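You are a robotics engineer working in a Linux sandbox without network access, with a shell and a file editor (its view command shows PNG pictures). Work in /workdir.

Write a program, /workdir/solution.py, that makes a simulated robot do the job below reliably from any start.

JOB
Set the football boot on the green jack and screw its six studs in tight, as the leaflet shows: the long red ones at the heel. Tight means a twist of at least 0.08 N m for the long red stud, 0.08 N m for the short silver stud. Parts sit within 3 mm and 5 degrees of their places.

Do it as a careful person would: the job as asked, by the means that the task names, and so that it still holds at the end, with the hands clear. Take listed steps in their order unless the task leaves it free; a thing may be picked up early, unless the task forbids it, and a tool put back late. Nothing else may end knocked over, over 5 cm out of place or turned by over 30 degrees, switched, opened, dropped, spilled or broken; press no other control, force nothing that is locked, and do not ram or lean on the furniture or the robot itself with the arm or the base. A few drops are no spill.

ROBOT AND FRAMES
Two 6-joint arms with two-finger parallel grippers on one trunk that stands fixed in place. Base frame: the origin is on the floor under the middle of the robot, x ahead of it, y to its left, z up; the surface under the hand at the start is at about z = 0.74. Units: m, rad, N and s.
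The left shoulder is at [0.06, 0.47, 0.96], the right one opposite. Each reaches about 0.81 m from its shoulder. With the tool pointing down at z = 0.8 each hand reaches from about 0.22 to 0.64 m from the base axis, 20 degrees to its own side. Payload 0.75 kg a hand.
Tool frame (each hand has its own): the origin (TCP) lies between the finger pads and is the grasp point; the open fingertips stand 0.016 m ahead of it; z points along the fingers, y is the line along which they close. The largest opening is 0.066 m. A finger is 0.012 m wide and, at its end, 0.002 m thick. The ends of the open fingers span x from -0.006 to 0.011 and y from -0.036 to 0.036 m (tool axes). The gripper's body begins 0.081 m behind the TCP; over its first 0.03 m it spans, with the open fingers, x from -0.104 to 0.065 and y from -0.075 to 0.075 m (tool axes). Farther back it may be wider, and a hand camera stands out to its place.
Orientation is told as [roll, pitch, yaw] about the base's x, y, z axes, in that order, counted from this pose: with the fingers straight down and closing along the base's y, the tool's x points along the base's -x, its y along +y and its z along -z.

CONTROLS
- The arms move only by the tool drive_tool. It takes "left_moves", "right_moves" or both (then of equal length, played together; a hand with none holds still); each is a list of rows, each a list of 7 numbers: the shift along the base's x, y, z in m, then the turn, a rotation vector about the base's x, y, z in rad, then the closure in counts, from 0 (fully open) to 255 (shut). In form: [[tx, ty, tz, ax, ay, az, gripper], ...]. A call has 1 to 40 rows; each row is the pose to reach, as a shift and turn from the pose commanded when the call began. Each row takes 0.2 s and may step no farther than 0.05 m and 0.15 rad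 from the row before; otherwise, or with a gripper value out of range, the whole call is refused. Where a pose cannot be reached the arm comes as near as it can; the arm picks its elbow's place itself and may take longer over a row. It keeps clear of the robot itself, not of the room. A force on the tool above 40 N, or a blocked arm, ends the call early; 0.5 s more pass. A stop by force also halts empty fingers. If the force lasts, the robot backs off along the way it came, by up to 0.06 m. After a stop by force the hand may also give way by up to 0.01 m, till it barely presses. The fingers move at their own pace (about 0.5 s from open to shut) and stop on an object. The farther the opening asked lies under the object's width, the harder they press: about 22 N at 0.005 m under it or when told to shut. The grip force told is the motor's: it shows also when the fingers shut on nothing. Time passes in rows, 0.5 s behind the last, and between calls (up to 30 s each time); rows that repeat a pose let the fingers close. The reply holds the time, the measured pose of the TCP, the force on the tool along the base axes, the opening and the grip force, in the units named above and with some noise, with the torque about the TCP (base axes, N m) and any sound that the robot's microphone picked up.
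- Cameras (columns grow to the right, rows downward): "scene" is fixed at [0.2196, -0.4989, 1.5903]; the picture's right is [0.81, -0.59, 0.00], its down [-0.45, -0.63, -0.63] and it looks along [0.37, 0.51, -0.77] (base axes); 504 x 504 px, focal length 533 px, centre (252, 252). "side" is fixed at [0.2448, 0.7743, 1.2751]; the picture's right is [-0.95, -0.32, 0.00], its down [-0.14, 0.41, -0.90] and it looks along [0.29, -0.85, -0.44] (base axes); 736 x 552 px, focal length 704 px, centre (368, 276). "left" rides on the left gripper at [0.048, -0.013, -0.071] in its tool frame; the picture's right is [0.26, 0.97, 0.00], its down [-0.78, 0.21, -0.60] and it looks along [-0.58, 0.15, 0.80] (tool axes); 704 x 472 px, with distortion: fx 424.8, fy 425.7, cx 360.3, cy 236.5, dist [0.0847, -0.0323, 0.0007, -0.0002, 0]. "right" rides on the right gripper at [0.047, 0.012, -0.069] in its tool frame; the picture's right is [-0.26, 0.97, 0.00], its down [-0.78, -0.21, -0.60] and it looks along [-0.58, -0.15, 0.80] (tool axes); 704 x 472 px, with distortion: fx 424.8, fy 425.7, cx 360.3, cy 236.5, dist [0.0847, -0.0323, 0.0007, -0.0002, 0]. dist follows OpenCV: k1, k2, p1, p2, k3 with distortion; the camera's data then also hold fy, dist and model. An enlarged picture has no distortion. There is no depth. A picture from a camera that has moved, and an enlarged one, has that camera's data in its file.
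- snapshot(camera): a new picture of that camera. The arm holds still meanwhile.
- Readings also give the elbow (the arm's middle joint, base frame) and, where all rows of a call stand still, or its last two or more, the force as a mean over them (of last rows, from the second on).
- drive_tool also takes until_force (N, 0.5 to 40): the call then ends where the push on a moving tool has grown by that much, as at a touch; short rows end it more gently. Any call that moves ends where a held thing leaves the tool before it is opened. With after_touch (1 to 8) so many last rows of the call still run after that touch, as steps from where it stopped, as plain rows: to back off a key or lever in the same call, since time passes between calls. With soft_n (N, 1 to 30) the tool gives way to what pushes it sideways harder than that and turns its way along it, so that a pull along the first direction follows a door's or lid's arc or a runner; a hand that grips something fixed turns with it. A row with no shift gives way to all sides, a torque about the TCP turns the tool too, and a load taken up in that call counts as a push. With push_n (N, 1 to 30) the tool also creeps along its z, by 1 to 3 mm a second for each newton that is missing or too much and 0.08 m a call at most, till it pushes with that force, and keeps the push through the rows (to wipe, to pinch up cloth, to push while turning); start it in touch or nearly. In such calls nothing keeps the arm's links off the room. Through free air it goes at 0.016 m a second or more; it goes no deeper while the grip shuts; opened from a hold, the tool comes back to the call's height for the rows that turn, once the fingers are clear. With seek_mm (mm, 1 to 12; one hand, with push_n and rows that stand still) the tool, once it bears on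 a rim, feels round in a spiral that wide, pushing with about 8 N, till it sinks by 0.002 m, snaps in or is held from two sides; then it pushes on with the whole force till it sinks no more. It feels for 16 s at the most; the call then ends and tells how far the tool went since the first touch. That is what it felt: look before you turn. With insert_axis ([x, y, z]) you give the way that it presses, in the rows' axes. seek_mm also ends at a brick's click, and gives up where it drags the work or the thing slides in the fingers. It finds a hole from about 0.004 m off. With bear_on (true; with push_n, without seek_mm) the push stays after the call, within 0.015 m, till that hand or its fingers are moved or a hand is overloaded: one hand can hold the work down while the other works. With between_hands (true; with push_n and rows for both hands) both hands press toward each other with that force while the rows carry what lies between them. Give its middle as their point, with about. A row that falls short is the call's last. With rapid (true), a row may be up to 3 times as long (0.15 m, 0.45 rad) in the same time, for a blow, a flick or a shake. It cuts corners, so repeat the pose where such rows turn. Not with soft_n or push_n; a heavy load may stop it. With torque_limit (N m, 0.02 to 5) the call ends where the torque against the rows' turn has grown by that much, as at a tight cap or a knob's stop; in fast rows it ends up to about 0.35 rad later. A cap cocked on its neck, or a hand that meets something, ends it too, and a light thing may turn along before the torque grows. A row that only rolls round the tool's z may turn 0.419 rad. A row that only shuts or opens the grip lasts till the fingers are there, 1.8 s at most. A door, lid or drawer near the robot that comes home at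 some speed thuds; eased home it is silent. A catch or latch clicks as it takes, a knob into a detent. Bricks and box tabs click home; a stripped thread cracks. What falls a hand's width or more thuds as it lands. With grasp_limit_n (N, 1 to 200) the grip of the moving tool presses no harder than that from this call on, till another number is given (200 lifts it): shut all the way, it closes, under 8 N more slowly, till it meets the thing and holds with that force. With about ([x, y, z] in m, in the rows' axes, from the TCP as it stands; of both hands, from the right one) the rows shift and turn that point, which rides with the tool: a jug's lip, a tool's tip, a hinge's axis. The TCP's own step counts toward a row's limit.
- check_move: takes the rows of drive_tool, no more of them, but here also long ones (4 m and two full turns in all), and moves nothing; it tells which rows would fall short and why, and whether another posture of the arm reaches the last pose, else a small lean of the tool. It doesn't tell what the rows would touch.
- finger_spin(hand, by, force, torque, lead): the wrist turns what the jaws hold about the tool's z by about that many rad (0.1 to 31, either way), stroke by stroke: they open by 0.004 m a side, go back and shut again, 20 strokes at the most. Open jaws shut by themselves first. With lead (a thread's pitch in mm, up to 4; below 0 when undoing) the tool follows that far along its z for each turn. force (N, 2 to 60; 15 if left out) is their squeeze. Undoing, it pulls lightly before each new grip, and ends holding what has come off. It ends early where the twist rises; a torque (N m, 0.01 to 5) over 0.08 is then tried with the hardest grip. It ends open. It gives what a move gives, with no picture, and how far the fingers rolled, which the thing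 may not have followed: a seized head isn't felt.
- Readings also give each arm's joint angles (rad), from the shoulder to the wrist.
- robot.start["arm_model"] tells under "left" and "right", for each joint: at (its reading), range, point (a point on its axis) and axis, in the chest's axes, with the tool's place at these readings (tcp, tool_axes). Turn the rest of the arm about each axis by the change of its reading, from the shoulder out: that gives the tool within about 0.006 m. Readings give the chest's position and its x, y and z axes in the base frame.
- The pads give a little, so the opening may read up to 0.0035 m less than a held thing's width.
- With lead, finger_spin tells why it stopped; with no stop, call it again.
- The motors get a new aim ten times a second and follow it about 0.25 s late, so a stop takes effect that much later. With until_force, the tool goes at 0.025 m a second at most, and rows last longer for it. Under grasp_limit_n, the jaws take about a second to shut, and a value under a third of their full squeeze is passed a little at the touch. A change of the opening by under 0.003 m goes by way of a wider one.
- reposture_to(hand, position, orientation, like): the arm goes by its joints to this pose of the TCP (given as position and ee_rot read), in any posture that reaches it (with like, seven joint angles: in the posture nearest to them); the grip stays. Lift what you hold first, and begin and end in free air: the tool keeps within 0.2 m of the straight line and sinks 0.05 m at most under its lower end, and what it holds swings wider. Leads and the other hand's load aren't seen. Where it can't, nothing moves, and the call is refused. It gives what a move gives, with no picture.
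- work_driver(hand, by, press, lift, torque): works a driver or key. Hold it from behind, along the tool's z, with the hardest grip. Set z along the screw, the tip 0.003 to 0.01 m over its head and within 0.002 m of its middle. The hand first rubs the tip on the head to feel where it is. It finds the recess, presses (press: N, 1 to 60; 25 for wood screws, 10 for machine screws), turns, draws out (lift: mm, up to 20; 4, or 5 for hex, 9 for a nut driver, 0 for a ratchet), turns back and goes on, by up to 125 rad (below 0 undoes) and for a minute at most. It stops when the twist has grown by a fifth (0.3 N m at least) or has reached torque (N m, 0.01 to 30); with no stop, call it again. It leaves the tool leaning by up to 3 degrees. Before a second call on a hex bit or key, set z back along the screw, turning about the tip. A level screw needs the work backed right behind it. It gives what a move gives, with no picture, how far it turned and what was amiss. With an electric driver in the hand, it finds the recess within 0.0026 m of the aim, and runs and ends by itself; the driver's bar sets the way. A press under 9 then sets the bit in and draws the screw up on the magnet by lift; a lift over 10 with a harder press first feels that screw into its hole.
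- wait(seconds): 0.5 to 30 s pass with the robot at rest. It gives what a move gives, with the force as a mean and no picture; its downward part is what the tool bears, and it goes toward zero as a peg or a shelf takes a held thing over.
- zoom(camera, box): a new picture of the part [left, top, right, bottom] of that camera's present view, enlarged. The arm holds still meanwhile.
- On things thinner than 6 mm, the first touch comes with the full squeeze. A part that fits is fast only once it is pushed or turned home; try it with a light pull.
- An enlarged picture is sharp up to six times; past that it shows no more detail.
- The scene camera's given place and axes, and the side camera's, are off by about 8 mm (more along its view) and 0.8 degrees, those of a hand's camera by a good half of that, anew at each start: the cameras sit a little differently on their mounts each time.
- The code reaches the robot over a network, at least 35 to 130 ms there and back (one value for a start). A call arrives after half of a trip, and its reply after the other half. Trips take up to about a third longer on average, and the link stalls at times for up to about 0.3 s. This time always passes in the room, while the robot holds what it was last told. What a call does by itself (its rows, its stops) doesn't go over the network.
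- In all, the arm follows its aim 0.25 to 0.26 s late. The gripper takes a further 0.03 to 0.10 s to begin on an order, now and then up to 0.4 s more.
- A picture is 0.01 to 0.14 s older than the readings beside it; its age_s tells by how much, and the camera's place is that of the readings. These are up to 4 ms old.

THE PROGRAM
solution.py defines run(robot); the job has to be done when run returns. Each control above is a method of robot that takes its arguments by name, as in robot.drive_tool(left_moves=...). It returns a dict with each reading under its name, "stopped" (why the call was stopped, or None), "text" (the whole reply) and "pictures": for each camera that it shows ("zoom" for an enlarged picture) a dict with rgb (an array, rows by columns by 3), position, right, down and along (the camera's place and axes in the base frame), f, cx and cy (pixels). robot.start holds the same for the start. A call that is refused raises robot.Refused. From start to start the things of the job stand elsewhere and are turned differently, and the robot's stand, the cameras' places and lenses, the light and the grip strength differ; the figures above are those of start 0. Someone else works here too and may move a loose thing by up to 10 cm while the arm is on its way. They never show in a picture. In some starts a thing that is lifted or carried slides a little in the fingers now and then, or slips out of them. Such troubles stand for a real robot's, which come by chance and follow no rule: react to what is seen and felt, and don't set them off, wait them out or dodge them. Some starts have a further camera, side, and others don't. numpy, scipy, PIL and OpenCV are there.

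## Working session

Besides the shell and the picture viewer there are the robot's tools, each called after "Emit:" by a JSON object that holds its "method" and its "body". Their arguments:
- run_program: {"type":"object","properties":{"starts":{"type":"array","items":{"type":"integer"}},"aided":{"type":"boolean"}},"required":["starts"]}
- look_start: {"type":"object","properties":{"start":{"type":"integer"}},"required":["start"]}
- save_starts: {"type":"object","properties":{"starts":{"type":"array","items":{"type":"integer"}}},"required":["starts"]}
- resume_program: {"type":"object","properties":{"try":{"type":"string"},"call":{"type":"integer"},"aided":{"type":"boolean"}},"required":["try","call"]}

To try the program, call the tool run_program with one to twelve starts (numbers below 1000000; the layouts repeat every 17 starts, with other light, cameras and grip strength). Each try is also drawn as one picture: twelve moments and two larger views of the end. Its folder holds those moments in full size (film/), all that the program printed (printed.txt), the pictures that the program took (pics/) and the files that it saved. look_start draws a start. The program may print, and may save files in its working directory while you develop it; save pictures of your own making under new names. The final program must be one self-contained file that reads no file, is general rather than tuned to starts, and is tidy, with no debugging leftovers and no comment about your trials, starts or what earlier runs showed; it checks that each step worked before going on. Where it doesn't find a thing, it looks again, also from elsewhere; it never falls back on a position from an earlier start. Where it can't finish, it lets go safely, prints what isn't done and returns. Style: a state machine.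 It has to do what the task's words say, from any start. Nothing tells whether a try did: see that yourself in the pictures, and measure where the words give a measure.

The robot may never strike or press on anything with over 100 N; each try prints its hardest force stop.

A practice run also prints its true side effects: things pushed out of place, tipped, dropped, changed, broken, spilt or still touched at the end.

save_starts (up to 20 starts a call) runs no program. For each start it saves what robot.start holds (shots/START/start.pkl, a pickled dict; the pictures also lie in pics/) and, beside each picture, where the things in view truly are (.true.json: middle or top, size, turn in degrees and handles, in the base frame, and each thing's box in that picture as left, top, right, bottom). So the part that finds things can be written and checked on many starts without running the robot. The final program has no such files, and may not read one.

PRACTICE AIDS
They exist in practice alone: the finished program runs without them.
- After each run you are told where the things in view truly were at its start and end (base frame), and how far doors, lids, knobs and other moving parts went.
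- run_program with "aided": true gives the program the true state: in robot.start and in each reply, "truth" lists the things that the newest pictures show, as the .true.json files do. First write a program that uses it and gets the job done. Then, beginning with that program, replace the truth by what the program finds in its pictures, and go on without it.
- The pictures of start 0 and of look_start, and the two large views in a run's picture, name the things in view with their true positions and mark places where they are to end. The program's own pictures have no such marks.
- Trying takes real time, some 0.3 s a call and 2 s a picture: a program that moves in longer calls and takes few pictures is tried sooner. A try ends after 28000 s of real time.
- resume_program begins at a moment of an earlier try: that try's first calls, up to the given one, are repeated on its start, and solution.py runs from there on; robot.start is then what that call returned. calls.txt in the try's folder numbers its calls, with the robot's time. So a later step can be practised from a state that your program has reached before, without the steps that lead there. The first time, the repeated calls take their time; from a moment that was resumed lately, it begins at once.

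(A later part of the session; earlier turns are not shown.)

```bash
cd /workdir && sed -n 420,580p src/e_job.py; cat src/d_look.py
```

```text
    def come_round_stud(self):
        """Brings the open fingers down round the stud that stands in the socket."""
        arm, self.turned = self.arm, 0
        arm.opening, arm.point = CLEAR_OF_STUD, TIP_NEAR
        arm.swing(pose(0.05 * Z) @ self.round_stud(0))
        arm.line(pose(20 * MM * Z) @ self.round_stud(0), 0.04)
        for height in (10 * MM, 0):
            self.bench.see_detail(arm.close_up(self.socket()[:3, 3] + 7 * MM * Z), 'boot',
                                  pose(SOCKETS[self.target]), boss_edges)
            arm.home_in(pose(height * Z) @ self.round_stud(0), 0.8 * MM, 1.5 * MM)
        self.height = self.stud_height()
        return self.pass_stud_on if self.target == NEAR_HEEL and FAR_HEEL not in self.tight else self.screw_stud

    def pass_stud_on(self):
        """Takes the red stud from the near heel socket on to the far one."""
        self.take_stud(self.socket()[:3, 3] + self.height * Z)
        self.arm.line(pose(0.02 * Z) @ self.arm.tool())
        self.target = FAR_HEEL
        self.heading = self.start_heading(self.arm)
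        return self.carry_stud

    # ------------------------------------------------------------ screwing a stud in

    def start_thread(self):
        """Gives the stud its first stroke before the fingers let go of it."""
        start, place = self.stud_over(-1.5 * MM), self.socket()[:3, 3]
        self.arm.glide([about(place, -share * STROKE * Z) @ start for share in (0, *eased(12))])
        self.let_stud_stand(STROKE)
        return self.screw_stud

    def round_stud(self, turned):
        """The tool's pose with the fingers at the stud's flats, so far into a stroke."""
        place = self.socket()[:3, 3] + (2.8 * MM + 0.7 * max(self.height, 0)) * Z
        return tool_at(place, leaning(self.heading - turned, self.lean), TIP_NEAR)

    def turn_to(self, turned):
        shares = eased(int(abs(turned - self.turned) / STROKE * 6) + 3)
        self.arm.glide([self.round_stud(self.turned + share * (turned - self.turned)) for share in (0, *shares)])
        self.turned = turned

    def new_grip(self):
        """Opens the fingers, swings back to the start of the stroke and shuts them there; gives their gap."""
        arm = self.arm
        if self.turned:
            if not arm.opening:
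                arm.grip(ROUND_STUD)
            self.turn_to(0)
            arm.allowance = arm.allowance + 0.35 * arm.miss(self.round_stud(0))
        miss = arm.miss(self.round_stud(0))
        if np.linalg.norm(miss[:2]) > 1.6 * MM or abs(miss[2]) > 2 * MM:
            arm.home_in(self.round_stud(0), 1.2 * MM, 1.5 * MM)
        gap = arm.grip(0)
        note('grip %.2f' % (self.height * 1000), miss * 1000, 'gap %.1f' % (gap * 1000))  # dbg
        if gap < STUD_GAPS[0]:
            raise Setback('the fingers are not on the flats of a stud')
        return gap

    def stud_height(self):
        """How far the stud's hexagon stands over its socket, seen between the open fingers."""
        socket = self.socket()
        close_up = self.arm.close_up(socket[:3, 3] + 5 * MM * Z)
        stud = stud_in_socket(close_up, socket, self.height)
        overlay([close_up], socket, stud)  # dbg
        if stud is None:
            raise Setback('the stud is not seen in its socket')
        note('height', (stud - socket)[:3, 3] * 1000, 'expected %.2f' % (self.height * 1000), 'off', close_up.offset / 12.4)  # dbg
        return (stud - socket)[2, 3]

    def screw_stud(self):
        """Makes whole strokes until the stud is nearly down."""
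        self.height = min(self.height, self.stud_height() + 0.4 * MM)
        strokes = int(np.ceil((self.height - 0.5 * MM) / (PITCH / 6)))
        for _ in range(min(strokes, 10)):
            self.new_grip()
            self.turn_to(STROKE)
            self.height -= PITCH / 6
        self.arm.grip(ROUND_STUD)
        return self.screw_stud if strokes > 10 else self.tighten_stud

    def tighten_stud(self):
        """Turns on in small steps until the stud stands and its hexagon prises the fingers apart.

        That takes their squeeze times the width of a flat, about 0.2 N m.
        """
        arm = self.arm
        for _ in range(9):
            gap = self.new_grip()
            for turned in STROKE * np.arange(1, 5) / 4:
                self.turn_to(turned)
                note('step', arm.gap() * 1000, arm.read('moment'), arm.read('grasp_force'))  # dbg
                if arm.gap() > gap + 0.5 * MM:
                    arm.grip(CLEAR_OF_STUD)
                    self.height = 0
                    return self.level_boot
                gap = min(gap, arm.gap())
        raise Setback('the stud does not get tight')

    def level_boot(self):
        """Tightening rolls the boot within the jack's play; a light pinch on the stud brings it back."""
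        arm, along = self.arm, heading_of(self.socket()[:3, 1])
        self.turn_to(min((0, STROKE), key=lambda turned: abs(wrapped(self.heading - turned - along, np.pi))))
        arm.home_in(self.round_stud(self.turned), 0.6 * MM, 2 * MM, 4)
        arm.grip(0, 6)
        arm.grip(CLEAR_OF_STUD)
        if self.stud_height() > 0.6 * MM:
            raise Setback('the stud is not down on its socket')
        tb(); ts()  # dbg
        self.tight.add(self.target)
        self.setbacks, self.height = 0, None
        self.withdraw(arm)
        return self.choose_stud

    def recover_stud(self):
        """Goes on from wherever the stud is now: in the hand, in its socket or in the block."""
        arm = self.arm
        self.withdraw(self.bench.other(arm))
        if self.in_hand is None or not arm.holds(STUD_GAPS):
            self.in_hand = None
            arm.grip(CLEAR_OF_STUD)
        self.withdraw(arm)
        if self.in_hand is not None:
            return self.carry_stud
        return self.choose_stud if self.height is None else self.come_round_stud

    # ------------------------------------------------------------ ending

    def put_down(self, arm):
        """Lowers what a hand holds until it rests on something."""
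        start, arm.load = arm.tool(), 0
        for depth in np.arange(0.01, carry(start, TIP)[2] - TABLE - 0.005, 0.01):
            goal = pose(-depth * Z) @ start
            arm.line(goal, 0.04, free=False)
            if arm.miss(goal)[2] < -0.012:
                break

    def give_up(self):
        for arm in self.bench.arms:
            with suppress(Setback):
                if self.in_hand is not None and arm.holds(STUD_GAPS):
                    self.withdraw(arm)
                    self.put_down(arm)
                elif arm.holds(BOOT_GAPS):
                    self.put_down(arm)
            with suppress(Setback):
                arm.grip(OPEN)
                self.withdraw(arm)
        return self.finish

    def finish(self):
        undone = ['the boot is not on the jack'] * (not self.on_jack)
        undone += [f'no tight stud at the {name}' for socket, name in SOCKET_NAMES.items() if socket not in self.tight]
        print(f'Not done: {"; ".join(undone)}.' if undone else 'Done: the boot is on the jack, with six tight studs.')


def run(robot):
    job = Job(robot)
    job.run(job.look_round)
# ---------------------------------------------------------------- looking

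class Bench:
    """What is known of the boot, the jack and the stud block, and the ways to look at them."""

    HAND = np.array([[x, y, z] for x, z in ((-0.104, -0.081), (0.075, -0.06), (0, 0.017), (0, -0.2))
                     for y in (-0.06, 0.06)])

    def __init__(self, arms):
        self.arms = arms
        self.survey = Survey(arms)
        self.parts = {}
        self.stock = dict.fromkeys(range(len(SEATS)))
        self.random = np.random.default_rng(0)

    def where(self, name):
        return self.survey.where(self.parts[name])

    def put(self, name, guess, **spread):
        self.parts[name] = self.survey.add_part(guess, **spread)

    def viewpoint(self, arm, points, heading, lean, distance, floor):
        """A pose of the tool, about as wished and over the floor, whose camera sees the points."""
        count, middle, mount = 6000, points.mean(0), arm.mount()
        off = self.random.normal(size=(count, 4))
        angles = [heading, -lean, 0] + off[:, :3] * [25 * DEG, 12 * DEG, 12 * DEG]
        axes = Rotation.from_euler('ZYZ', angles).as_matrix() @ leaning(0, 0)
        clear = arm.lens.clear_of_fingers(mount, arm.opening, 22)
        aimed = arm.lens.size * self.random.uniform((0.3, 0.2), (0.7, 0.7), (count, 2))
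        sight = carry(mount, unit(arm.lens.rays(aimed)) * distance * np.exp(0.25 * off[:, 3:]))
        places = middle - np.einsum('nij,nj->ni', axes, sight)
        in_tool = np.einsum('nji,nkj->nki', axes, points - places[:, None])
        hidden = 1 - sample(clear, arm.lens.pixels(carry(inverse(mount), in_tool)), 0).mean(1)
        hand = places[:, None] + np.einsum('nij,kj->nki', axes, self.HAND)
        stretch = np.linalg.norm(places - HAND_LENGTH * axes[:, :, 2] - arm.shoulder, axis=1)
        other = carry(self.other(arm).tool(), self.HAND)
        room = np.linalg.norm(hand[:, :, None] - other, axis=-1).min((1, 2))
        free = ((hand[..., 2].min(1) > floor) & (hand[..., 0].min(1) > 0.16) & (hand[..., 0].max(1) < 0.64)
                & (room > 0.09) & (stretch > 0.27) & (stretch < EASY_REACH - 0.008))
        cost = 40 * hidden + (off ** 2).sum(1)
        for k in sorted(np.flatnonzero(free), key=cost.__getitem__)[:60]:
            if arm.solve(pose(places[k], axes[k])) is not None:
                return pose(places[k], axes[k])
        raise Setback(f'the {arm.side} hand finds no place to look from')

    def watchpoint(self, arm, place, heading):
        """A pose of the tool whose camera looks flatly at a place on the sole, about along the heading."""
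        options = []
        for aside, distance, lean in product((0, -8, 8, -16, 16, -24, 24), (0.18, 0.21, 0.24), (48, 53)):
            axes = leaning(heading + aside * DEG, lean * DEG)
            eye = place - distance * turn((heading + aside * DEG) * Z) @ turn(16 * DEG * Y) @ X
            goal = tool_at(eye, axes, arm.mount()[:3, 3])
            joints = arm.solve(goal)
            if joints is not None and joints[4] > 0.25 and arm.stretch(goal) < EASY_REACH:
                options.append((abs(aside) + 200 * distance + lean, goal))
        if not options:
            raise Setback(f'the {arm.side} hand finds no place to watch from')
        return min(options, key=lambda option: option[0])[1]

    def other(self, arm):
        return self.arms[1 - self.arms.index(arm)]

    def look(self, arm, points, aside=0.0, lean=0.0, distance=0.25, floor=TABLE + 0.19):
        heading = arm.bearing(points.mean(0)) + aside
        arm.swing(self.viewpoint(arm, points, heading, lean, distance, floor))
        return arm.snapshot()

    def see_fingers(self, views):
        """Finds how the camera sits on its hand from the outline of the fingers."""
        view = views[-1]
        bright = np.max([each.rgb.max(2) for each in views], axis=0)
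        outline = finger_outline(view.gap)
        expected, spread = self.survey.expect(view, None)
        frame = slide_onto(bright < 0.42 * np.median(bright[20:70, 200:500]), view.lens, expected, outline, 45)
        for reach in (22, 12, 6, 3):
            marks = edge_marks(-bright, np.ones_like(view.clear), view.lens, frame, outline, reach, 8, 0.5)
            frame = marks.fit(view.lens, frame, expected, spread)
        fitting = np.sum(np.abs(marks.misfit(view.lens, frame)) < 2)
        note('fingers', view.arm.side, fitting, to_vector(inverse(expected) @ frame) * 1000)  # dbg
        if fitting >= 36:
            self.survey.add_sighting(view, None, frame, marks)
        return fitting >= 36

    def spot(self, name, views):
        """The rough pose of a part from the view that shows most of it; None if none shows it."""
        if name == 'block':
            return self.spot_block(views)
        colour, height, area = {'boot': (View.cyan, SOLE_ON_BOARD, SOLE_AREA),
                                'jack': (View.dark_green, TABLE + PLATE[2], 4 * PLATE[0] * PLATE[1])}[name]
        seen, guess = max((largest_patch(view, colour(view) & view.clear, height) for view in views),
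                          key=lambda patch: patch[0])
        note('spot', name, seen / area, None if guess is None else to_vector(guess))  # dbg
        if seen < 0.2 * area:
            return None
        if guess[1, 1] > 0:
            guess = guess @ pose(axes=turn(np.pi * Z))
        return guess @ pose(-PLATE[2] * Z * (name == 'jack'))

    def match_studs(self, view, block):
        """The block's pose, in the plane of the given one, that fits its studs, and each seat's spot and colour."""
        plane, seats = block @ pose(STUD_MIDDLE), list(self.stock)
        spots, colours = stud_spots(view, plane)
        shift, pairs = match_pattern(SEATS[seats], view.on_plane(spots, plane)[0], 7 * MM)
        return block @ shift, {seats[seat]: (spots[k], colours[k]) for seat, k in pairs
                               if self.stock[seats[seat]] in (None, colours[k])}

    def spot_block(self, views):
        before = self.where('block') if 'block' in self.parts else pose(BLOCK_TOP * Z)
        block, studs = max((self.match_studs(view, before) for view in views), key=lambda match: len(match[1]))
        note('spot block', len(studs), to_vector(block))  # dbg
        return block if len(studs) >= min(len(self.stock), 4) else None

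    def socket_marks(self, view, sole, tolerance):
        """The sockets in a view of a sole that lies in the plane of the given pose, and its pose there."""
        spots = socket_spots(view, sole)
        shift, pairs = match_pattern(SOCKETS, view.on_plane(spots, sole)[0], tolerance)
        sockets, found = np.reshape(pairs, (-1, 2)).astype(int).T
        return Marks.spots(SOCKETS[sockets], spots[found], 0.15), sole @ shift

    def sight(self, view, name, frame, marks, **spread):
        """Adds a sighting of a part, which counts as moved if it is not where it was."""
        surprise = self.survey.surprise(view, self.parts[name], frame, marks)
        note('sight', name, view.arm.side, len(marks.points), 'surprise %.1f' % surprise, 'misfit %.2f' % np.std(marks.misfit(view.lens, frame)), to_vector(inverse(self.survey.expect(view, self.parts[name])[0]) @ frame) * 1000)  # dbg
        if surprise > 9:
            before, now = self.where(name), view.camera() @ frame
            swivel = heading_of(now[:3, 1]) - heading_of(before[:3, 1])
            self.put(name, pose([*now[:2, 3], before[2, 3]], turn(swivel * Z) @ before[:3, :3]), **spread)
            if self.survey.surprise(view, self.parts[name], frame, marks) > 9:
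                return False
        self.survey.add_sighting(view, self.parts[name], frame, marks)
        return True

    def see_boot(self, view, least=4):
        marks, sole = self.socket_marks(view, self.where('boot'), 14 * MM)
        if len(marks.points) < 2 * least:
            note('boot not seen', len(marks.points) // 2)  # dbg
            return False
        spread = self.survey.expect(view, self.parts['boot'])[1] + MOVED
        frame = inverse(view.camera()) @ sole
        frame = marks.fit(view.lens, frame, frame, spread)
        return np.abs(marks.misfit(view.lens, frame)).max() < 6 and self.sight(view, 'boot', frame, marks)

    def see_held_boot(self, view, guess):
        """The pose of the boot, which hangs in a hand near the guessed pose; None if it does not."""
        spread = np.diag([0.02, 0.02, 0.02, 0.2, 0.1, 0.1]) ** 2
        for tolerance in (16 * MM, 4 * MM):
            marks, sole = self.socket_marks(view, guess, tolerance)
            if len(marks.points) < 8:
                return None
            frame = inverse(view.camera()) @ sole
            frame = marks.fit(view.lens, frame, frame, spread)
            guess = view.camera() @ frame
        note('held boot', len(marks.points) // 2, 'misfit %.2f' % np.abs(marks.misfit(view.lens, frame)).max())  # dbg
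        return guess if np.sort(np.abs(marks.misfit(view.lens, frame)))[7] < 4 else None

    def see_block(self, view):
        """Finds the block by the studs that it should still hold; tells whether they show."""
        block, studs = self.match_studs(view, self.where('block'))
        if len(studs) < min(len(self.stock), 3 if all(self.stock.values()) else 6):
            note('block not seen', list(studs))  # dbg
            return False
        frame = inverse(view.camera()) @ block
        points = SEATS[list(studs)] + STUD_MIDDLE
        pixels = view.lens.pixels(carry(frame, points)) + [
            spot - hull_centre(view.lens.pixels(carry(frame, SEATS[seat] + coloured_part(colour))))
            for seat, (spot, colour) in studs.items()]
        marks = Marks.spots(points, pixels, 0.4 * MM * view.lens.focal[0] / carry(frame, points)[:, 2].mean())
        frame = marks.fit(view.lens, frame, frame, self.survey.expect(view, self.parts['block'])[1] + MOVED)
        if np.abs(marks.misfit(view.lens, frame)).max() > 6 or not self.sight(view, 'block', frame, marks, height=0.002):
            note('block does not fit', marks.misfit(view.lens, frame))  # dbg
            return False
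        self.stock.update({seat: colour for seat, (_, colour) in studs.items()})
        return True

    def see_detail(self, close_up, name, detail, edges_of):
        """Adds a sighting of a stud or a socket, at the given pose on its part, if it shows about there."""
        view, frame = close_up.view, self.where(name) @ detail
        score, shift = close_up.lay(edges_of, frame, 7 * MM)
        scale = np.linalg.norm(close_up.slope(frame[:3, 3])[0])
        marks = Marks.spots(detail[None, :3, 3], close_up.pixels(frame[None, :3, 3]) + shift, 0.25 * MM * scale)
        expected, spread = self.survey.expect(view, self.parts[name])
        frame = marks.fit(view.lens, expected, expected, spread + np.diag([1, 1, 1, 0, 0, 0]) * 0.01 ** 2)
        surprise = self.survey.surprise(view, self.parts[name], frame, marks)
        note('detail', name, view.arm.side, 'score %.2f surprise %.1f' % (score, surprise), shift / scale * 1000)  # dbg
        if score < 0.22 or surprise > 9:
            return False
        self.survey.add_sighting(view, self.parts[name], frame, marks)
        return True

    def see_jack(self, view):
        expected, spread = self.survey.expect(view, self.parts['jack'])
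        starts, reaches, fits = [expected], (6, 3), []
        if np.trace(spread[:3, :3]) > (2 * MM) ** 2:
            outline, reaches = jack_outline(inverse(expected)[:3, 3]), (25, 18, 12, 8, 5, 3)
            starts = [slide_onto(view.dark_green(), view.lens, expected @ pose(axes=turn(swivel * Z)), outline, 75)
                      for swivel in (0, -0.15, 0.15, -0.3, 0.3) if swivel ** 2 < 4 * spread[5, 5]]
        for frame in starts:
            for reach in reaches:
                marks = edge_marks(view.green - 1.15 * view.red, view.clear, view.lens, frame,
                                   jack_outline(inverse(frame)[:3, 3]), reach, 4, 0.6)
                frame = marks.fit(view.lens, frame, expected, spread)
            fits.append((np.sum(np.abs(marks.misfit(view.lens, frame)) < 2), frame, marks))
        fitting, frame, marks = max(fits, key=lambda fit: fit[0])
        note('jack', view.arm.side, [int(f[0]) for f in fits], len(marks.points), to_vector(inverse(expected) @ frame) * 1000)  # dbg
        if fitting < 45 or self.survey.surprise(view, self.parts['jack'], frame, marks) > 9:
            draw('jack', view, marks, frame); note('jack not seen')  # dbg
            return False
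        self.survey.add_sighting(view, self.parts['jack'], frame, marks)
        return True
```

```bash
cd /workdir && cat build.py dev/harness.py dev/n.sh; tail -30 solution.py
```

```text
"""build.py [final] [from=RUN:CALL[:STATE]] [stop=STATE[:N]] [exp=FILE]"""
import sys, glob, pickle, base64, re
opt = dict((a + '=').split('=')[:2] for a in sys.argv[1:])
src = ''.join(open(f).read().rstrip('\n') + '\n\n\n' for f in sorted(glob.glob('/workdir/src/*.py'))).rstrip('\n') + '\n'
if 'final' in opt:
    src = ''.join(l for l in src.splitlines(True) if not l.rstrip().endswith('# dbg'))
else:
    src += open('/workdir/dev/harness.py').read()
    resume = None
    if 'from' in opt:
        run, call, state = (opt['from'] + ':').split(':')[:3]
        cps = pickle.load(open(f'/workdir/runs/{run}/cps.pkl', 'rb'))
        c = [c for c in cps if c[0] == int(call)]
        c = ([x for x in c if x[1] == state] or c)[0]
        G = {'__name__': 'lib'}; exec(open('/workdir/dev/lib.py').read(), G); c = (c[0], c[1], G['refresh'](c[2]))
        resume = (c[0], state or c[1], base64.b64encode(c[2]).decode()); print('resume', run, resume[:2])
    src += f'_RESUME = {resume!r}\n_STOP = {opt.get("stop")!r}\n'
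    if 'exp' in opt: src += open(opt['exp']).read()
compile(src, 'solution.py', 'exec')
open('/workdir/solution.py', 'w').write(src)


# ================= development harness
import pickle, io, base64, zlib, traceback, time as _time
np.set_printoptions(precision=2, suppress=True, linewidth=220)
class _Rec:
    def __init__(s, robot, count=0):
        s.r = robot; s.count = count; s.Refused = robot.Refused; s.start = robot.start
        s.log = [('start', {}, s.strip(robot.start))]; s.truth = {}; s.t = 0; s.take(robot.start)
    def take(s, r):
        if r.get('truth'): s.truth = r['truth']
        if 'time' in r: s.t = r['time']
    def strip(s, r):
        r = dict(r); r['pictures'] = {c: {k: v for k, v in p.items() if k != 'rgb'} for c, p in r.get('pictures', {}).items()}; return r
    def __getattr__(s, n):
        def f(**k):
            s.count += 1
            try: r = getattr(s.r, n)(**k)
            except s.Refused as e:
                s.log.append((n, k, {'refused': str(e), 'pictures': {}})); raise
            s.log.append((n, k, dict(s.strip(r), count=s.count))); s.take(r)
            if r.get('stopped'): note('STOPPED', r['stopped'])
            for key in r:
                if 'sound' in key or 'hear' in key: note('SOUND', key, r[key])
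            return r
        return f
_R = None; _notes = []; _cps = []
def note(*a):
    _notes.append(('%d %.0fs ' % (_R.count, _R.t) if _R else '') + ' '.join(('%.4g' % x if isinstance(x, float) else str(x)) for x in a))
def truth(name): return [t for t in _R.truth if name in t['name']]
def peek(cam, place=None, size=0.08):
    if cam not in _CAMS: return
    if place is None: return _R.snapshot(camera=cam)
    p = _CAMS[cam]; d = np.array(place) - p['position']; z = d @ p['along']
    u, v, h = p['cx'] + p['f'] * (d @ p['right']) / z, p['cy'] + p['f'] * (d @ p['down']) / z, p['f'] * size / z
    try: return _R.zoom(camera=cam, box=[int(max(u - h, 0)), int(max(v - h, 0)), int(min(u + h, 2 * p['cx'])), int(min(v + h, 2 * p['cy']))])
    except _R.Refused: pass
def draw(name, view, marks, frame):
    im = cv2.resize(view.rgb.astype(np.uint8)[..., ::-1], None, fx=2, fy=2)
    for a, b in zip(marks.pixels, view.lens.pixels(carry(frame, marks.points))):
        cv2.circle(im, tuple((2 * a).astype(int).tolist()), 2, (0, 0, 255), -1); cv2.circle(im, tuple((2 * b).astype(int).tolist()), 1, (0, 255, 255), -1)
    cv2.imwrite('dbg_%04d_%s.jpg' % (_R.count, name), im)
class _P(pickle.Pickler):
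    def persistent_id(s, o):
        if isinstance(o, _Rec): return 'robot'
        if isinstance(o, type) and globals().get(o.__name__) is o and o.__module__ == Job.__module__: return 'class ' + o.__name__
        if isinstance(o, View): return 'none'
        if isinstance(o, np.ndarray) and o.dtype == np.uint8 and o.size > 100000: return 'none'
class _U(pickle.Unpickler):
    def persistent_load(s, i): return _R if i == 'robot' else None if i == 'none' else globals()[i[6:]]
class _Stop(BaseException): pass
def checkpoint(job, state):
    b = io.BytesIO(); _P(b).dump((job, _CAMS)); _cps.append((_R.count, state.__name__, zlib.compress(b.getvalue())))
    note('=====', state.__name__)
    if _STOP and len(_cps) > 1 and sum(c[1] == _STOP.split(':')[0] for c in _cps[1:]) >= int((_STOP + ':1').split(':')[1]): raise _Stop()
_plain_run = run
def run(robot):
    global _R, _CAMS
    _R = _Rec(robot, _RESUME[0] if _RESUME else 0)
    try:
        if _RESUME:
            job, _CAMS = _U(io.BytesIO(zlib.decompress(base64.b64decode(_RESUME[2])))).load()
            if 'left_position' in robot.start: job.link.reading = robot.start
            if 'patch' in globals(): patch(job)
            if 'experiment' in globals(): checkpoint(job, job.run); experiment(job)
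            else: job.run(getattr(job, _RESUME[1]))
        else:
            _CAMS = {c: p for c, p in _R.log[0][2]['pictures'].items() if c in ('scene', 'side')}
            _plain_run(_R)
    except _Stop: pass
    except Exception:
        note(traceback.format_exc()); print(traceback.format_exc()[-150:])
    finally:
        open('notes.txt', 'w').write('\n'.join(_notes) + '\n')
        pickle.dump(_R.log, open('log.pkl', 'wb')); pickle.dump(_cps, open('cps.pkl', 'wb'))
def st(a, tag): note(tag, 'tip', carry(a.tool(), TIP) * 1000, 'F', a.read('ft_force'), 'M', a.read('moment'), 'gap', float(a.read('finger_gap')), float(a.read('grasp_force')), 'cmd-q', (a.joints(a.commanded) - a.joints()) * 1000)
def tb(): note([(t['name'][-5:], *t['centre'], t['yaw'], t['tilt']) for t in _R.truth if 'boot' in t['name'] or 'board' in t['name']])
def zoom(r,point,size):
    c=carry(inverse(r.tool()@r.mount()),point); v=r.lens.pixels(c); size=size*425/c[2]
    try: return _R.zoom(camera=r.side,box=[max(0,int(v[0]-size*1.2)),max(0,int(v[1]-size)),min(704,int(v[0]+size*1.2)),min(472,int(v[1]+size))])
    except _R.Refused: pass
def ts(): note([(t['name'][6], *t['centre'], t['yaw'], t['tilt']) for t in _R.truth if t['name'].endswith('stud') and abs(t['foot_top_z'][0]-0.755)>0.0012])

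def overlay(C,socket,P):
    ims=[]
    for c in C:
        im=c.view.rgb.astype(np.uint8)[...,::-1].copy()
        for e,F,col in ((socket_edges,socket,(0,0,255)),(stud_edges,P,(0,255,0))):
            if F is not None:
                for q in c.pixels(carry(F,e(carry(inverse(F),c.camera[:3,3])))).mean(1): cv2.circle(im,tuple(q.astype(int).tolist()),1,col,-1)
        cv2.imwrite('ov_%04d_%s.jpg'%(_R.count,c.view.arm.side),im[::-1,::-1][:,100:600])
#!/bin/bash
# n.sh [count] [from-pattern] [drop-pattern]: notes of the latest runs
cd /workdir; for R in $(ls runs | sort | tail -${1:-1}); do echo "### $R"; sed -n "/${2:-.}/,\$p" runs/$R/notes.txt | grep -Ev "${3:-^$}" | sed -E 's/ +/ /g' | cut -c1-200; done
            if 'patch' in globals(): patch(job)
            if 'experiment' in globals(): checkpoint(job, job.run); experiment(job)
            else: job.run(getattr(job, _RESUME[1]))
        else:
            _CAMS = {c: p for c, p in _R.log[0][2]['pictures'].items() if c in ('scene', 'side')}
            _plain_run(_R)
    except _Stop: pass
    except Exception:
        note(traceback.format_exc()); print(traceback.format_exc()[-150:])
    finally:
        open('notes.txt', 'w').write('\n'.join(_notes) + '\n')
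        pickle.dump(_R.log, open('log.pkl', 'wb')); pickle.dump(_cps, open('cps.pkl', 'wb'))
def st(a, tag): note(tag, 'tip', carry(a.tool(), TIP) * 1000, 'F', a.read('ft_force'), 'M', a.read('moment'), 'gap', float(a.read('finger_gap')), float(a.read('grasp_force')), 'cmd-q', (a.joints(a.commanded) - a.joints()) * 1000)
def tb(): note([(t['name'][-5:], *t['centre'], t['yaw'], t['tilt']) for t in _R.truth if 'boot' in t['name'] or 'board' in t['name']])
def zoom(r,point,size):
    c=carry(inverse(r.tool()@r.mount()),point); v=r.lens.pixels(c); size=size*425/c[2]
    try: return _R.zoom(camera=r.side,box=[max(0,int(v[0]-size*1.2)),max(0,int(v[1]-size)),min(704,int(v[0]+size*1.2)),min(472,int(v[1]+size))])
    except _R.Refused: pass
def ts(): note([(t['name'][6], *t['centre'], t['yaw'], t['tilt']) for t in _R.truth if t['name'].endswith('stud') and abs(t['foot_top_z'][0]-0.755)>0.0012])

def overlay(C,socket,P):
    ims=[]
    for c in C:
        im=c.view.rgb.astype(np.uint8)[...,::-1].copy()
        for e,F,col in ((socket_edges,socket,(0,0,255)),(stud_edges,P,(0,255,0))):
            if F is not None:
                for q in c.pixels(carry(F,e(carry(inverse(F),c.camera[:3,3])))).mean(1): cv2.circle(im,tuple(q.astype(int).tolist()),1,col,-1)
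        cv2.imwrite('ov_%04d_%s.jpg'%(_R.count,c.view.arm.side),im[::-1,::-1][:,100:600])
_RESUME = None
_STOP = None
```

```bash
cd /workdir && python build.py
```

```text
(no output)
```

Emit:
{"method": "run_program", "body": {"starts": [18,14,21,2,7,11], "aided": true}}

```text
start 18: the program ran to its end; ended at 2153 s after 931 calls; force stops 0; side effects: none; picture: runs/040_start18/film.png
truly, at the start (base frame, m): football boot middle [0.615, 0.272, 0.816], turned 162.0 degrees; long red stud middle [0.462, -0.308, 0.767], turned -79.0 degrees; long red stud middle [0.491, -0.2, 0.767], turned -79.0 degrees; short silver stud middle [0.442, -0.21, 0.764], turned -79.0 degrees; short silver stud middle [0.452, -0.259, 0.764], turned -79.0 degrees; short silver stud middle [0.501, -0.249, 0.764], turned -79.0 degrees; short silver stud middle [0.511, -0.298, 0.764], turned -79.0 degrees; stud block middle [0.477, -0.254, 0.75], turned -79.0 degrees; carrying board middle [0.615, 0.271, 0.787], turned 162.0 degrees
truly, at the end (base frame, m): football boot middle [0.56, -0.02, 0.844], turned 177.0 degrees; long red stud middle [0.296, 0.36, 0.75], turned -91.0 degrees; long red stud middle [0.491, -0.201, 0.767], turned -79.0 degrees; short silver stud middle [0.583, -0.099, 0.9], turned -177.0 degrees; short silver stud middle [0.539, -0.047, 0.904], turned -171.0 degrees; short silver stud middle [0.535, -0.096, 0.903], turned -174.0 degrees; short silver stud middle [0.589, -0.049, 0.9], turned -174.0 degrees; stud block middle [0.476, -0.254, 0.75], turned -79.0 degrees; carrying board middle [0.607, 0.273, 0.787], turned 166.0 degrees
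set_stud: the stud is not seen over its socket
set_stud: the stud is not seen over its socket
set_stud: the stud is not seen over its socket
set_stud: the stud is not seen over its socket
set_stud: the stud is not seen over its socket
set_stud: the stud is not seen over its socket
set_stud: the stud is not seen over its socket
Not done: no tight stud at the far heel; no tight stud at the near heel.

start 14: the program ran to its end; ended at 2661 s after 1168 calls; force stops 0; side effects: none; picture: runs/040_start14/film.png
truly, at the start (base frame, m): football boot middle [0.464, 0.262, 0.816], turned 172.0 degrees; long red stud middle [0.44, -0.232, 0.767], turned -62.0 degrees; long red stud middle [0.439, -0.12, 0.767], turned -62.0 degrees; short silver stud middle [0.394, -0.143, 0.764], turned -62.0 degrees; short silver stud middle [0.417, -0.187, 0.764], turned -62.0 degrees; short silver stud middle [0.462, -0.164, 0.764], turned -62.0 degrees; short silver stud middle [0.485, -0.209, 0.764], turned -62.0 degrees; stud block middle [0.44, -0.176, 0.75], turned -62.0 degrees; carrying board middle [0.464, 0.262, 0.787], turned 172.0 degrees
truly, at the end (base frame, m): football boot middle [0.56, -0.019, 0.844], turned 180.0 degrees; long red stud middle [0.581, 0.067, 0.904], turned 171.0 degrees; long red stud middle [0.54, 0.067, 0.904], turned 170.0 degrees; short silver stud middle [0.581, -0.096, 0.902], turned -174.0 degrees; short silver stud middle [0.586, -0.047, 0.902], turned -172.0 degrees; short silver stud middle [0.533, -0.096, 0.902], turned -172.0 degrees; short silver stud middle [0.536, -0.047, 0.902], turned -168.0 degrees; carrying board middle [0.465, 0.262, 0.787], turned 172.0 degrees; stud block middle [0.44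, -0.176, 0.75], turned -62.0 degrees
Done: the boot is on the jack, with six tight studs.

start 21: the program ran to its end; ended at 2706 s after 1167 calls; force stops 0; side effects: none; picture: runs/040_start21/film.png
truly, at the start (base frame, m): football boot middle [0.538, 0.283, 0.816], turned -146.0 degrees; long red stud middle [0.427, -0.353, 0.767], turned -116.0 degrees; long red stud middle [0.516, -0.285, 0.767], turned -116.0 degrees; short silver stud middle [0.471, -0.263, 0.764], turned -116.0 degrees; short silver stud middle [0.449, -0.308, 0.764], turned -116.0 degrees; short silver stud middle [0.494, -0.33, 0.764], turned -116.0 degrees; short silver stud middle [0.472, -0.375, 0.764], turned -116.0 degrees; stud block middle [0.472, -0.319, 0.75], turned -116.0 degrees
truly, at the end (base frame, m): football boot middle [0.56, -0.02, 0.844], turned 180.0 degrees; long red stud middle [0.54, 0.067, 0.904], turned 110.0 degrees; long red stud middle [0.581, 0.067, 0.904], turned 112.0 degrees; short silver stud middle [0.534, -0.096, 0.902], turned 127.0 degrees; short silver stud middle [0.586, -0.047, 0.902], turned 127.0 degrees; short silver stud middle [0.536, -0.047, 0.902], turned 130.0 degrees; short silver stud middle [0.582, -0.097, 0.902], turned 125.0 degrees; stud block middle [0.471, -0.319, 0.75], turned -115.0 degrees; carrying board middle [0.538, 0.283, 0.787], turned -146.0 degrees
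Done: the boot is on the jack, with six tight studs.

start 2: the program ran to its end; ended at 2711 s after 1163 calls; force stops 0; side effects: none; picture: runs/040_start2/film.png
truly, at the start (base frame, m): football boot middle [0.444, 0.176, 0.816], turned 165.0 degrees; long red stud middle [0.5, -0.333, 0.767], turned -65.0 degrees; long red stud middle [0.503, -0.221, 0.767], turned -65.0 degrees; short silver stud middle [0.458, -0.242, 0.764], turned -65.0 degrees; short silver stud middle [0.479, -0.288, 0.764], turned -65.0 degrees; short silver stud middle [0.524, -0.267, 0.764], turned -65.0 degrees; short silver stud middle [0.545, -0.312, 0.764], turned -65.0 degrees; stud block middle [0.501, -0.277, 0.75], turned -65.0 degrees; carrying board middle [0.445, 0.176, 0.787], turned 165.0 degrees
truly, at the end (base frame, m): football boot middle [0.56, -0.02, 0.844], turned 180.0 degrees; long red stud middle [0.581, 0.067, 0.904], turned 173.0 degrees; long red stud middle [0.54, 0.067, 0.904], turned 144.0 degrees; short silver stud middle [0.586, -0.047, 0.902], turned -172.0 degrees; short silver stud middle [0.536, -0.047, 0.902], turned -169.0 degrees; short silver stud middle [0.534, -0.096, 0.902], turned -172.0 degrees; short silver stud middle [0.582, -0.097, 0.902], turned -174.0 degrees; stud block middle [0.498, -0.278, 0.75], turned -64.0 degrees; carrying board middle [0.445, 0.176, 0.787], turned 165.0 degrees
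Done: the boot is on the jack, with six tight studs.

start 7: the program ran to its end; ended at 2080 s after 911 calls; force stops 0; side effects: none; picture: runs/040_start7/film.png
truly, at the start (base frame, m): football boot middle [0.612, 0.259, 0.816], turned -167.0 degrees; long red stud middle [0.511, -0.374, 0.767], turned -78.0 degrees; long red stud middle [0.54, -0.266, 0.767], turned -78.0 degrees; short silver stud middle [0.491, -0.276, 0.764], turned -78.0 degrees; short silver stud middle [0.501, -0.325, 0.764], turned -78.0 degrees; short silver stud middle [0.55, -0.315, 0.764], turned -78.0 degrees; short silver stud middle [0.56, -0.364, 0.764], turned -78.0 degrees; stud block middle [0.526, -0.32, 0.75], turned -78.0 degrees
truly, at the end (base frame, m): football boot middle [0.559, -0.02, 0.844], turned 179.0 degrees; long red stud middle [0.306, -0.353, 0.748], turned -3.0 degrees; long red stud middle [0.537, -0.266, 0.767], turned -78.0 degrees; short silver stud middle [0.587, -0.048, 0.901], turned -173.0 degrees; short silver stud middle [0.537, -0.047, 0.903], turned -170.0 degrees; short silver stud middle [0.534, -0.096, 0.903], turned -174.0 degrees; short silver stud middle [0.582, -0.097, 0.901], turned -176.0 degrees; stud block middle [0.523, -0.32, 0.75], turned -78.0 degrees; carrying board middle [0.613, 0.259, 0.787], turned -167.0 degrees
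feel_for_pin: the pin does not enter the last
set_stud: the stud is not seen over its socket
set_stud: the stud is not seen over its socket
set_stud: the stud is not seen over its socket
set_stud: the stud is not seen over its socket
set_stud: the stud is not seen over its socket
set_stud: the stud is not seen over its socket
set_stud: the stud is not seen over its socket
Not done: no tight stud at the far heel; no tight stud at the near heel.

start 11: the program ran to its end; ended at 2696 s after 1158 calls; force stops 0; side effects: none; picture: runs/040_start11/film.png
truly, at the start (base frame, m): football boot middle [0.478, 0.232, 0.816], turned 164.0 degrees; long red stud middle [0.533, -0.376, 0.767], turned -80.0 degrees; long red stud middle [0.565, -0.269, 0.767], turned -80.0 degrees; short silver stud middle [0.516, -0.278, 0.764], turned -80.0 degrees; short silver stud middle [0.524, -0.327, 0.764], turned -80.0 degrees; short silver stud middle [0.574, -0.318, 0.764], turned -80.0 degrees; short silver stud middle [0.583, -0.367, 0.764], turned -80.0 degrees; carrying board middle [0.478, 0.231, 0.787], turned 164.0 degrees; stud block middle [0.549, -0.322, 0.75], turned -80.0 degrees
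truly, at the end (base frame, m): football boot middle [0.56, -0.019, 0.844], turned 180.0 degrees; long red stud middle [0.581, 0.067, 0.904], turned 171.0 degrees; long red stud middle [0.54, 0.067, 0.904], turned 169.0 degrees; short silver stud middle [0.586, -0.047, 0.902], turned -172.0 degrees; short silver stud middle [0.536, -0.047, 0.902], turned -168.0 degrees; short silver stud middle [0.533, -0.096, 0.902], turned -170.0 degrees; short silver stud middle [0.581, -0.096, 0.902], turned -174.0 degrees; carrying board middle [0.478, 0.231, 0.787], turned 164.0 degrees; stud block middle [0.548, -0.322, 0.75], turned -80.0 degrees
Done: the boot is on the jack, with six tight studs.
```

```bash
cd /workdir && cp solution.py tmp/sol_040.py && cp -r src tmp/src_040 && for s in 18 7; do echo "#### $s"; grep -n "SETBACK" runs/040_start$s/notes.txt | head -3; done; sed -E 's/ +/ /g' runs/040_start18/notes.txt | grep -Ev "grip [0-9-]|step|arrived|nudge" | tail -90 | head -50 | cut -c1-260
```

```text
#### 18
472:831 1904s SETBACK the stud is not seen over its socket
480:842 1935s SETBACK the stud is not seen over its socket
488:853 1965s SETBACK the stud is not seen over its socket
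#### 7
35:52 86s SETBACK the pin does not enter the last
459:810 1834s SETBACK the stud is not seen over its socket
467:821 1864s SETBACK the stud is not seen over its socket
712 1639s ===== screw_stud
713 1639s socket 0.49 [-0.57 -0.32]
713 1639s stud [0.34] [3. 0. 0. 0.02]
713 1639s height [0. 0.08 1.41] expected 1.40 off [-0.56 -0.32]
741 1709s ===== tighten_stud
768 1761s ===== level_boot
776 1780s socket 0.49 [ 1.06 -0.57]
776 1780s stud [0.38] [ 1. 0. -0.01 0. ]
776 1780s height [-0. 0. 0.] expected 0.00 off [ 1.05 -0.56]
776 1780s [(' boot', 0.559, -0.02, 0.844, 180.0, 0), ('board', 0.607, 0.273, 0.787, 166.0, 0)]
776 1780s [('s', 0.582, -0.097, 0.902, -174.0, 0), ('s', 0.535, -0.047, 0.902, -169.0, 0), ('s', 0.534, -0.097, 0.902, -171.0, 0), ('s', 0.585, -0.047, 0.902, -172.0, 0)]
778 1787s ===== choose_stud
778 1787s ===== find_block
780 1791s sight block right 4 surprise 0.9 misfit 0.10 [-0.11 -0.17 -0.02 -0.03 -0.07 -3.62]
780 1791s ===== reach_for_stud
780 1791s grasp [2. 4. 1.26]
783 1797s detail block right score 0.43 surprise 0.7 [ 0.24 -0.16]
787 1807s detail block right score 0.39 surprise 0.8 [0.32 0. ]
791 1818s ===== carry_stud
797 1836s ===== set_stud
799 1836s socket 0.50 [-0.4 0. ]
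799 1836s socket 0.51 [ 0.4 -0.57]
799 1836s stud [0.35 0.36] [-1. -1. -1. -1. -0.03 -0.01]
799 1836s tip [ 0.24 -0.02 4.3 ] tilt [0.78 0.83] in hand [ 7.56 -0.43 6.61]
805 1850s socket 0.49 [-0.72 -0.08]
805 1850s socket 0.44 [-0.24 -0.16]
805 1850s stud [0.32 0.36] [ 0. 0. 0. 1. -0.01 -0.01]
805 1850s tip [ 0.1 0.07 -0.72] tilt [-0.19 -0.11] in hand [ 7.4 -0.16 6.89]
807 1856s ===== hand_over
810 1865s ===== come_round_stud
813 1871s detail boot left score 0.39 surprise 2.1 [-0.4 -0.73]
815 1874s detail boot left score 0.41 surprise 1.5 [ 0. -0.57]
817 1878s socket 0.46 [ 0. -0.4]
817 1878s stud [0.4] [ 0. 0. -0. 0.01]
817 1878s height [ 0. -0.06 4.3 ] expected 4.20 off [ 0. -0.4]
817 1878s ===== pass_stud_on
820 1883s ===== carry_stud
825 1898s ===== set_stud
827 1898s socket 0.49 [ 0.24 -0.16]
827 1898s socket 0.50 [ 0.48 -0.4 ]
827 1898s stud [0.37 0.25] [ 0. 1. 0. 0. 0.04 -0.03]
827 1898s tip [-0.39 0.28 6.06] tilt [ 0.03 -0.17] in hand [ 4.67 -0.09 4.42]
831 1904s socket 0.14 [-3.23 0.97]
831 1904s SETBACK the stud is not seen over its socket
831 1904s [(' boot', 0.56, -0.02, 0.844, 177.0, 5), ('board', 0.607, 0.273, 0.787, 166.0, 0)]
831 1904s [('e', 0.58, 0.065, 0.909, -99.0, 1), ('s', 0.583, -0.099, 0.9, -177.0, 5), ('s', 0.54, -0.047, 0.904, -171.0, 5), ('s', 0.535, -0.096, 0.904, -174.0, 5), ('s', 0.589, -0.049, 0.9, -174.0, 5)]
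831 1904s ===== recover_stud
835 1919s ===== carry_stud
840 1935s ===== set_stud
842 1935s socket 0.17 [-2.43 0.08]
```

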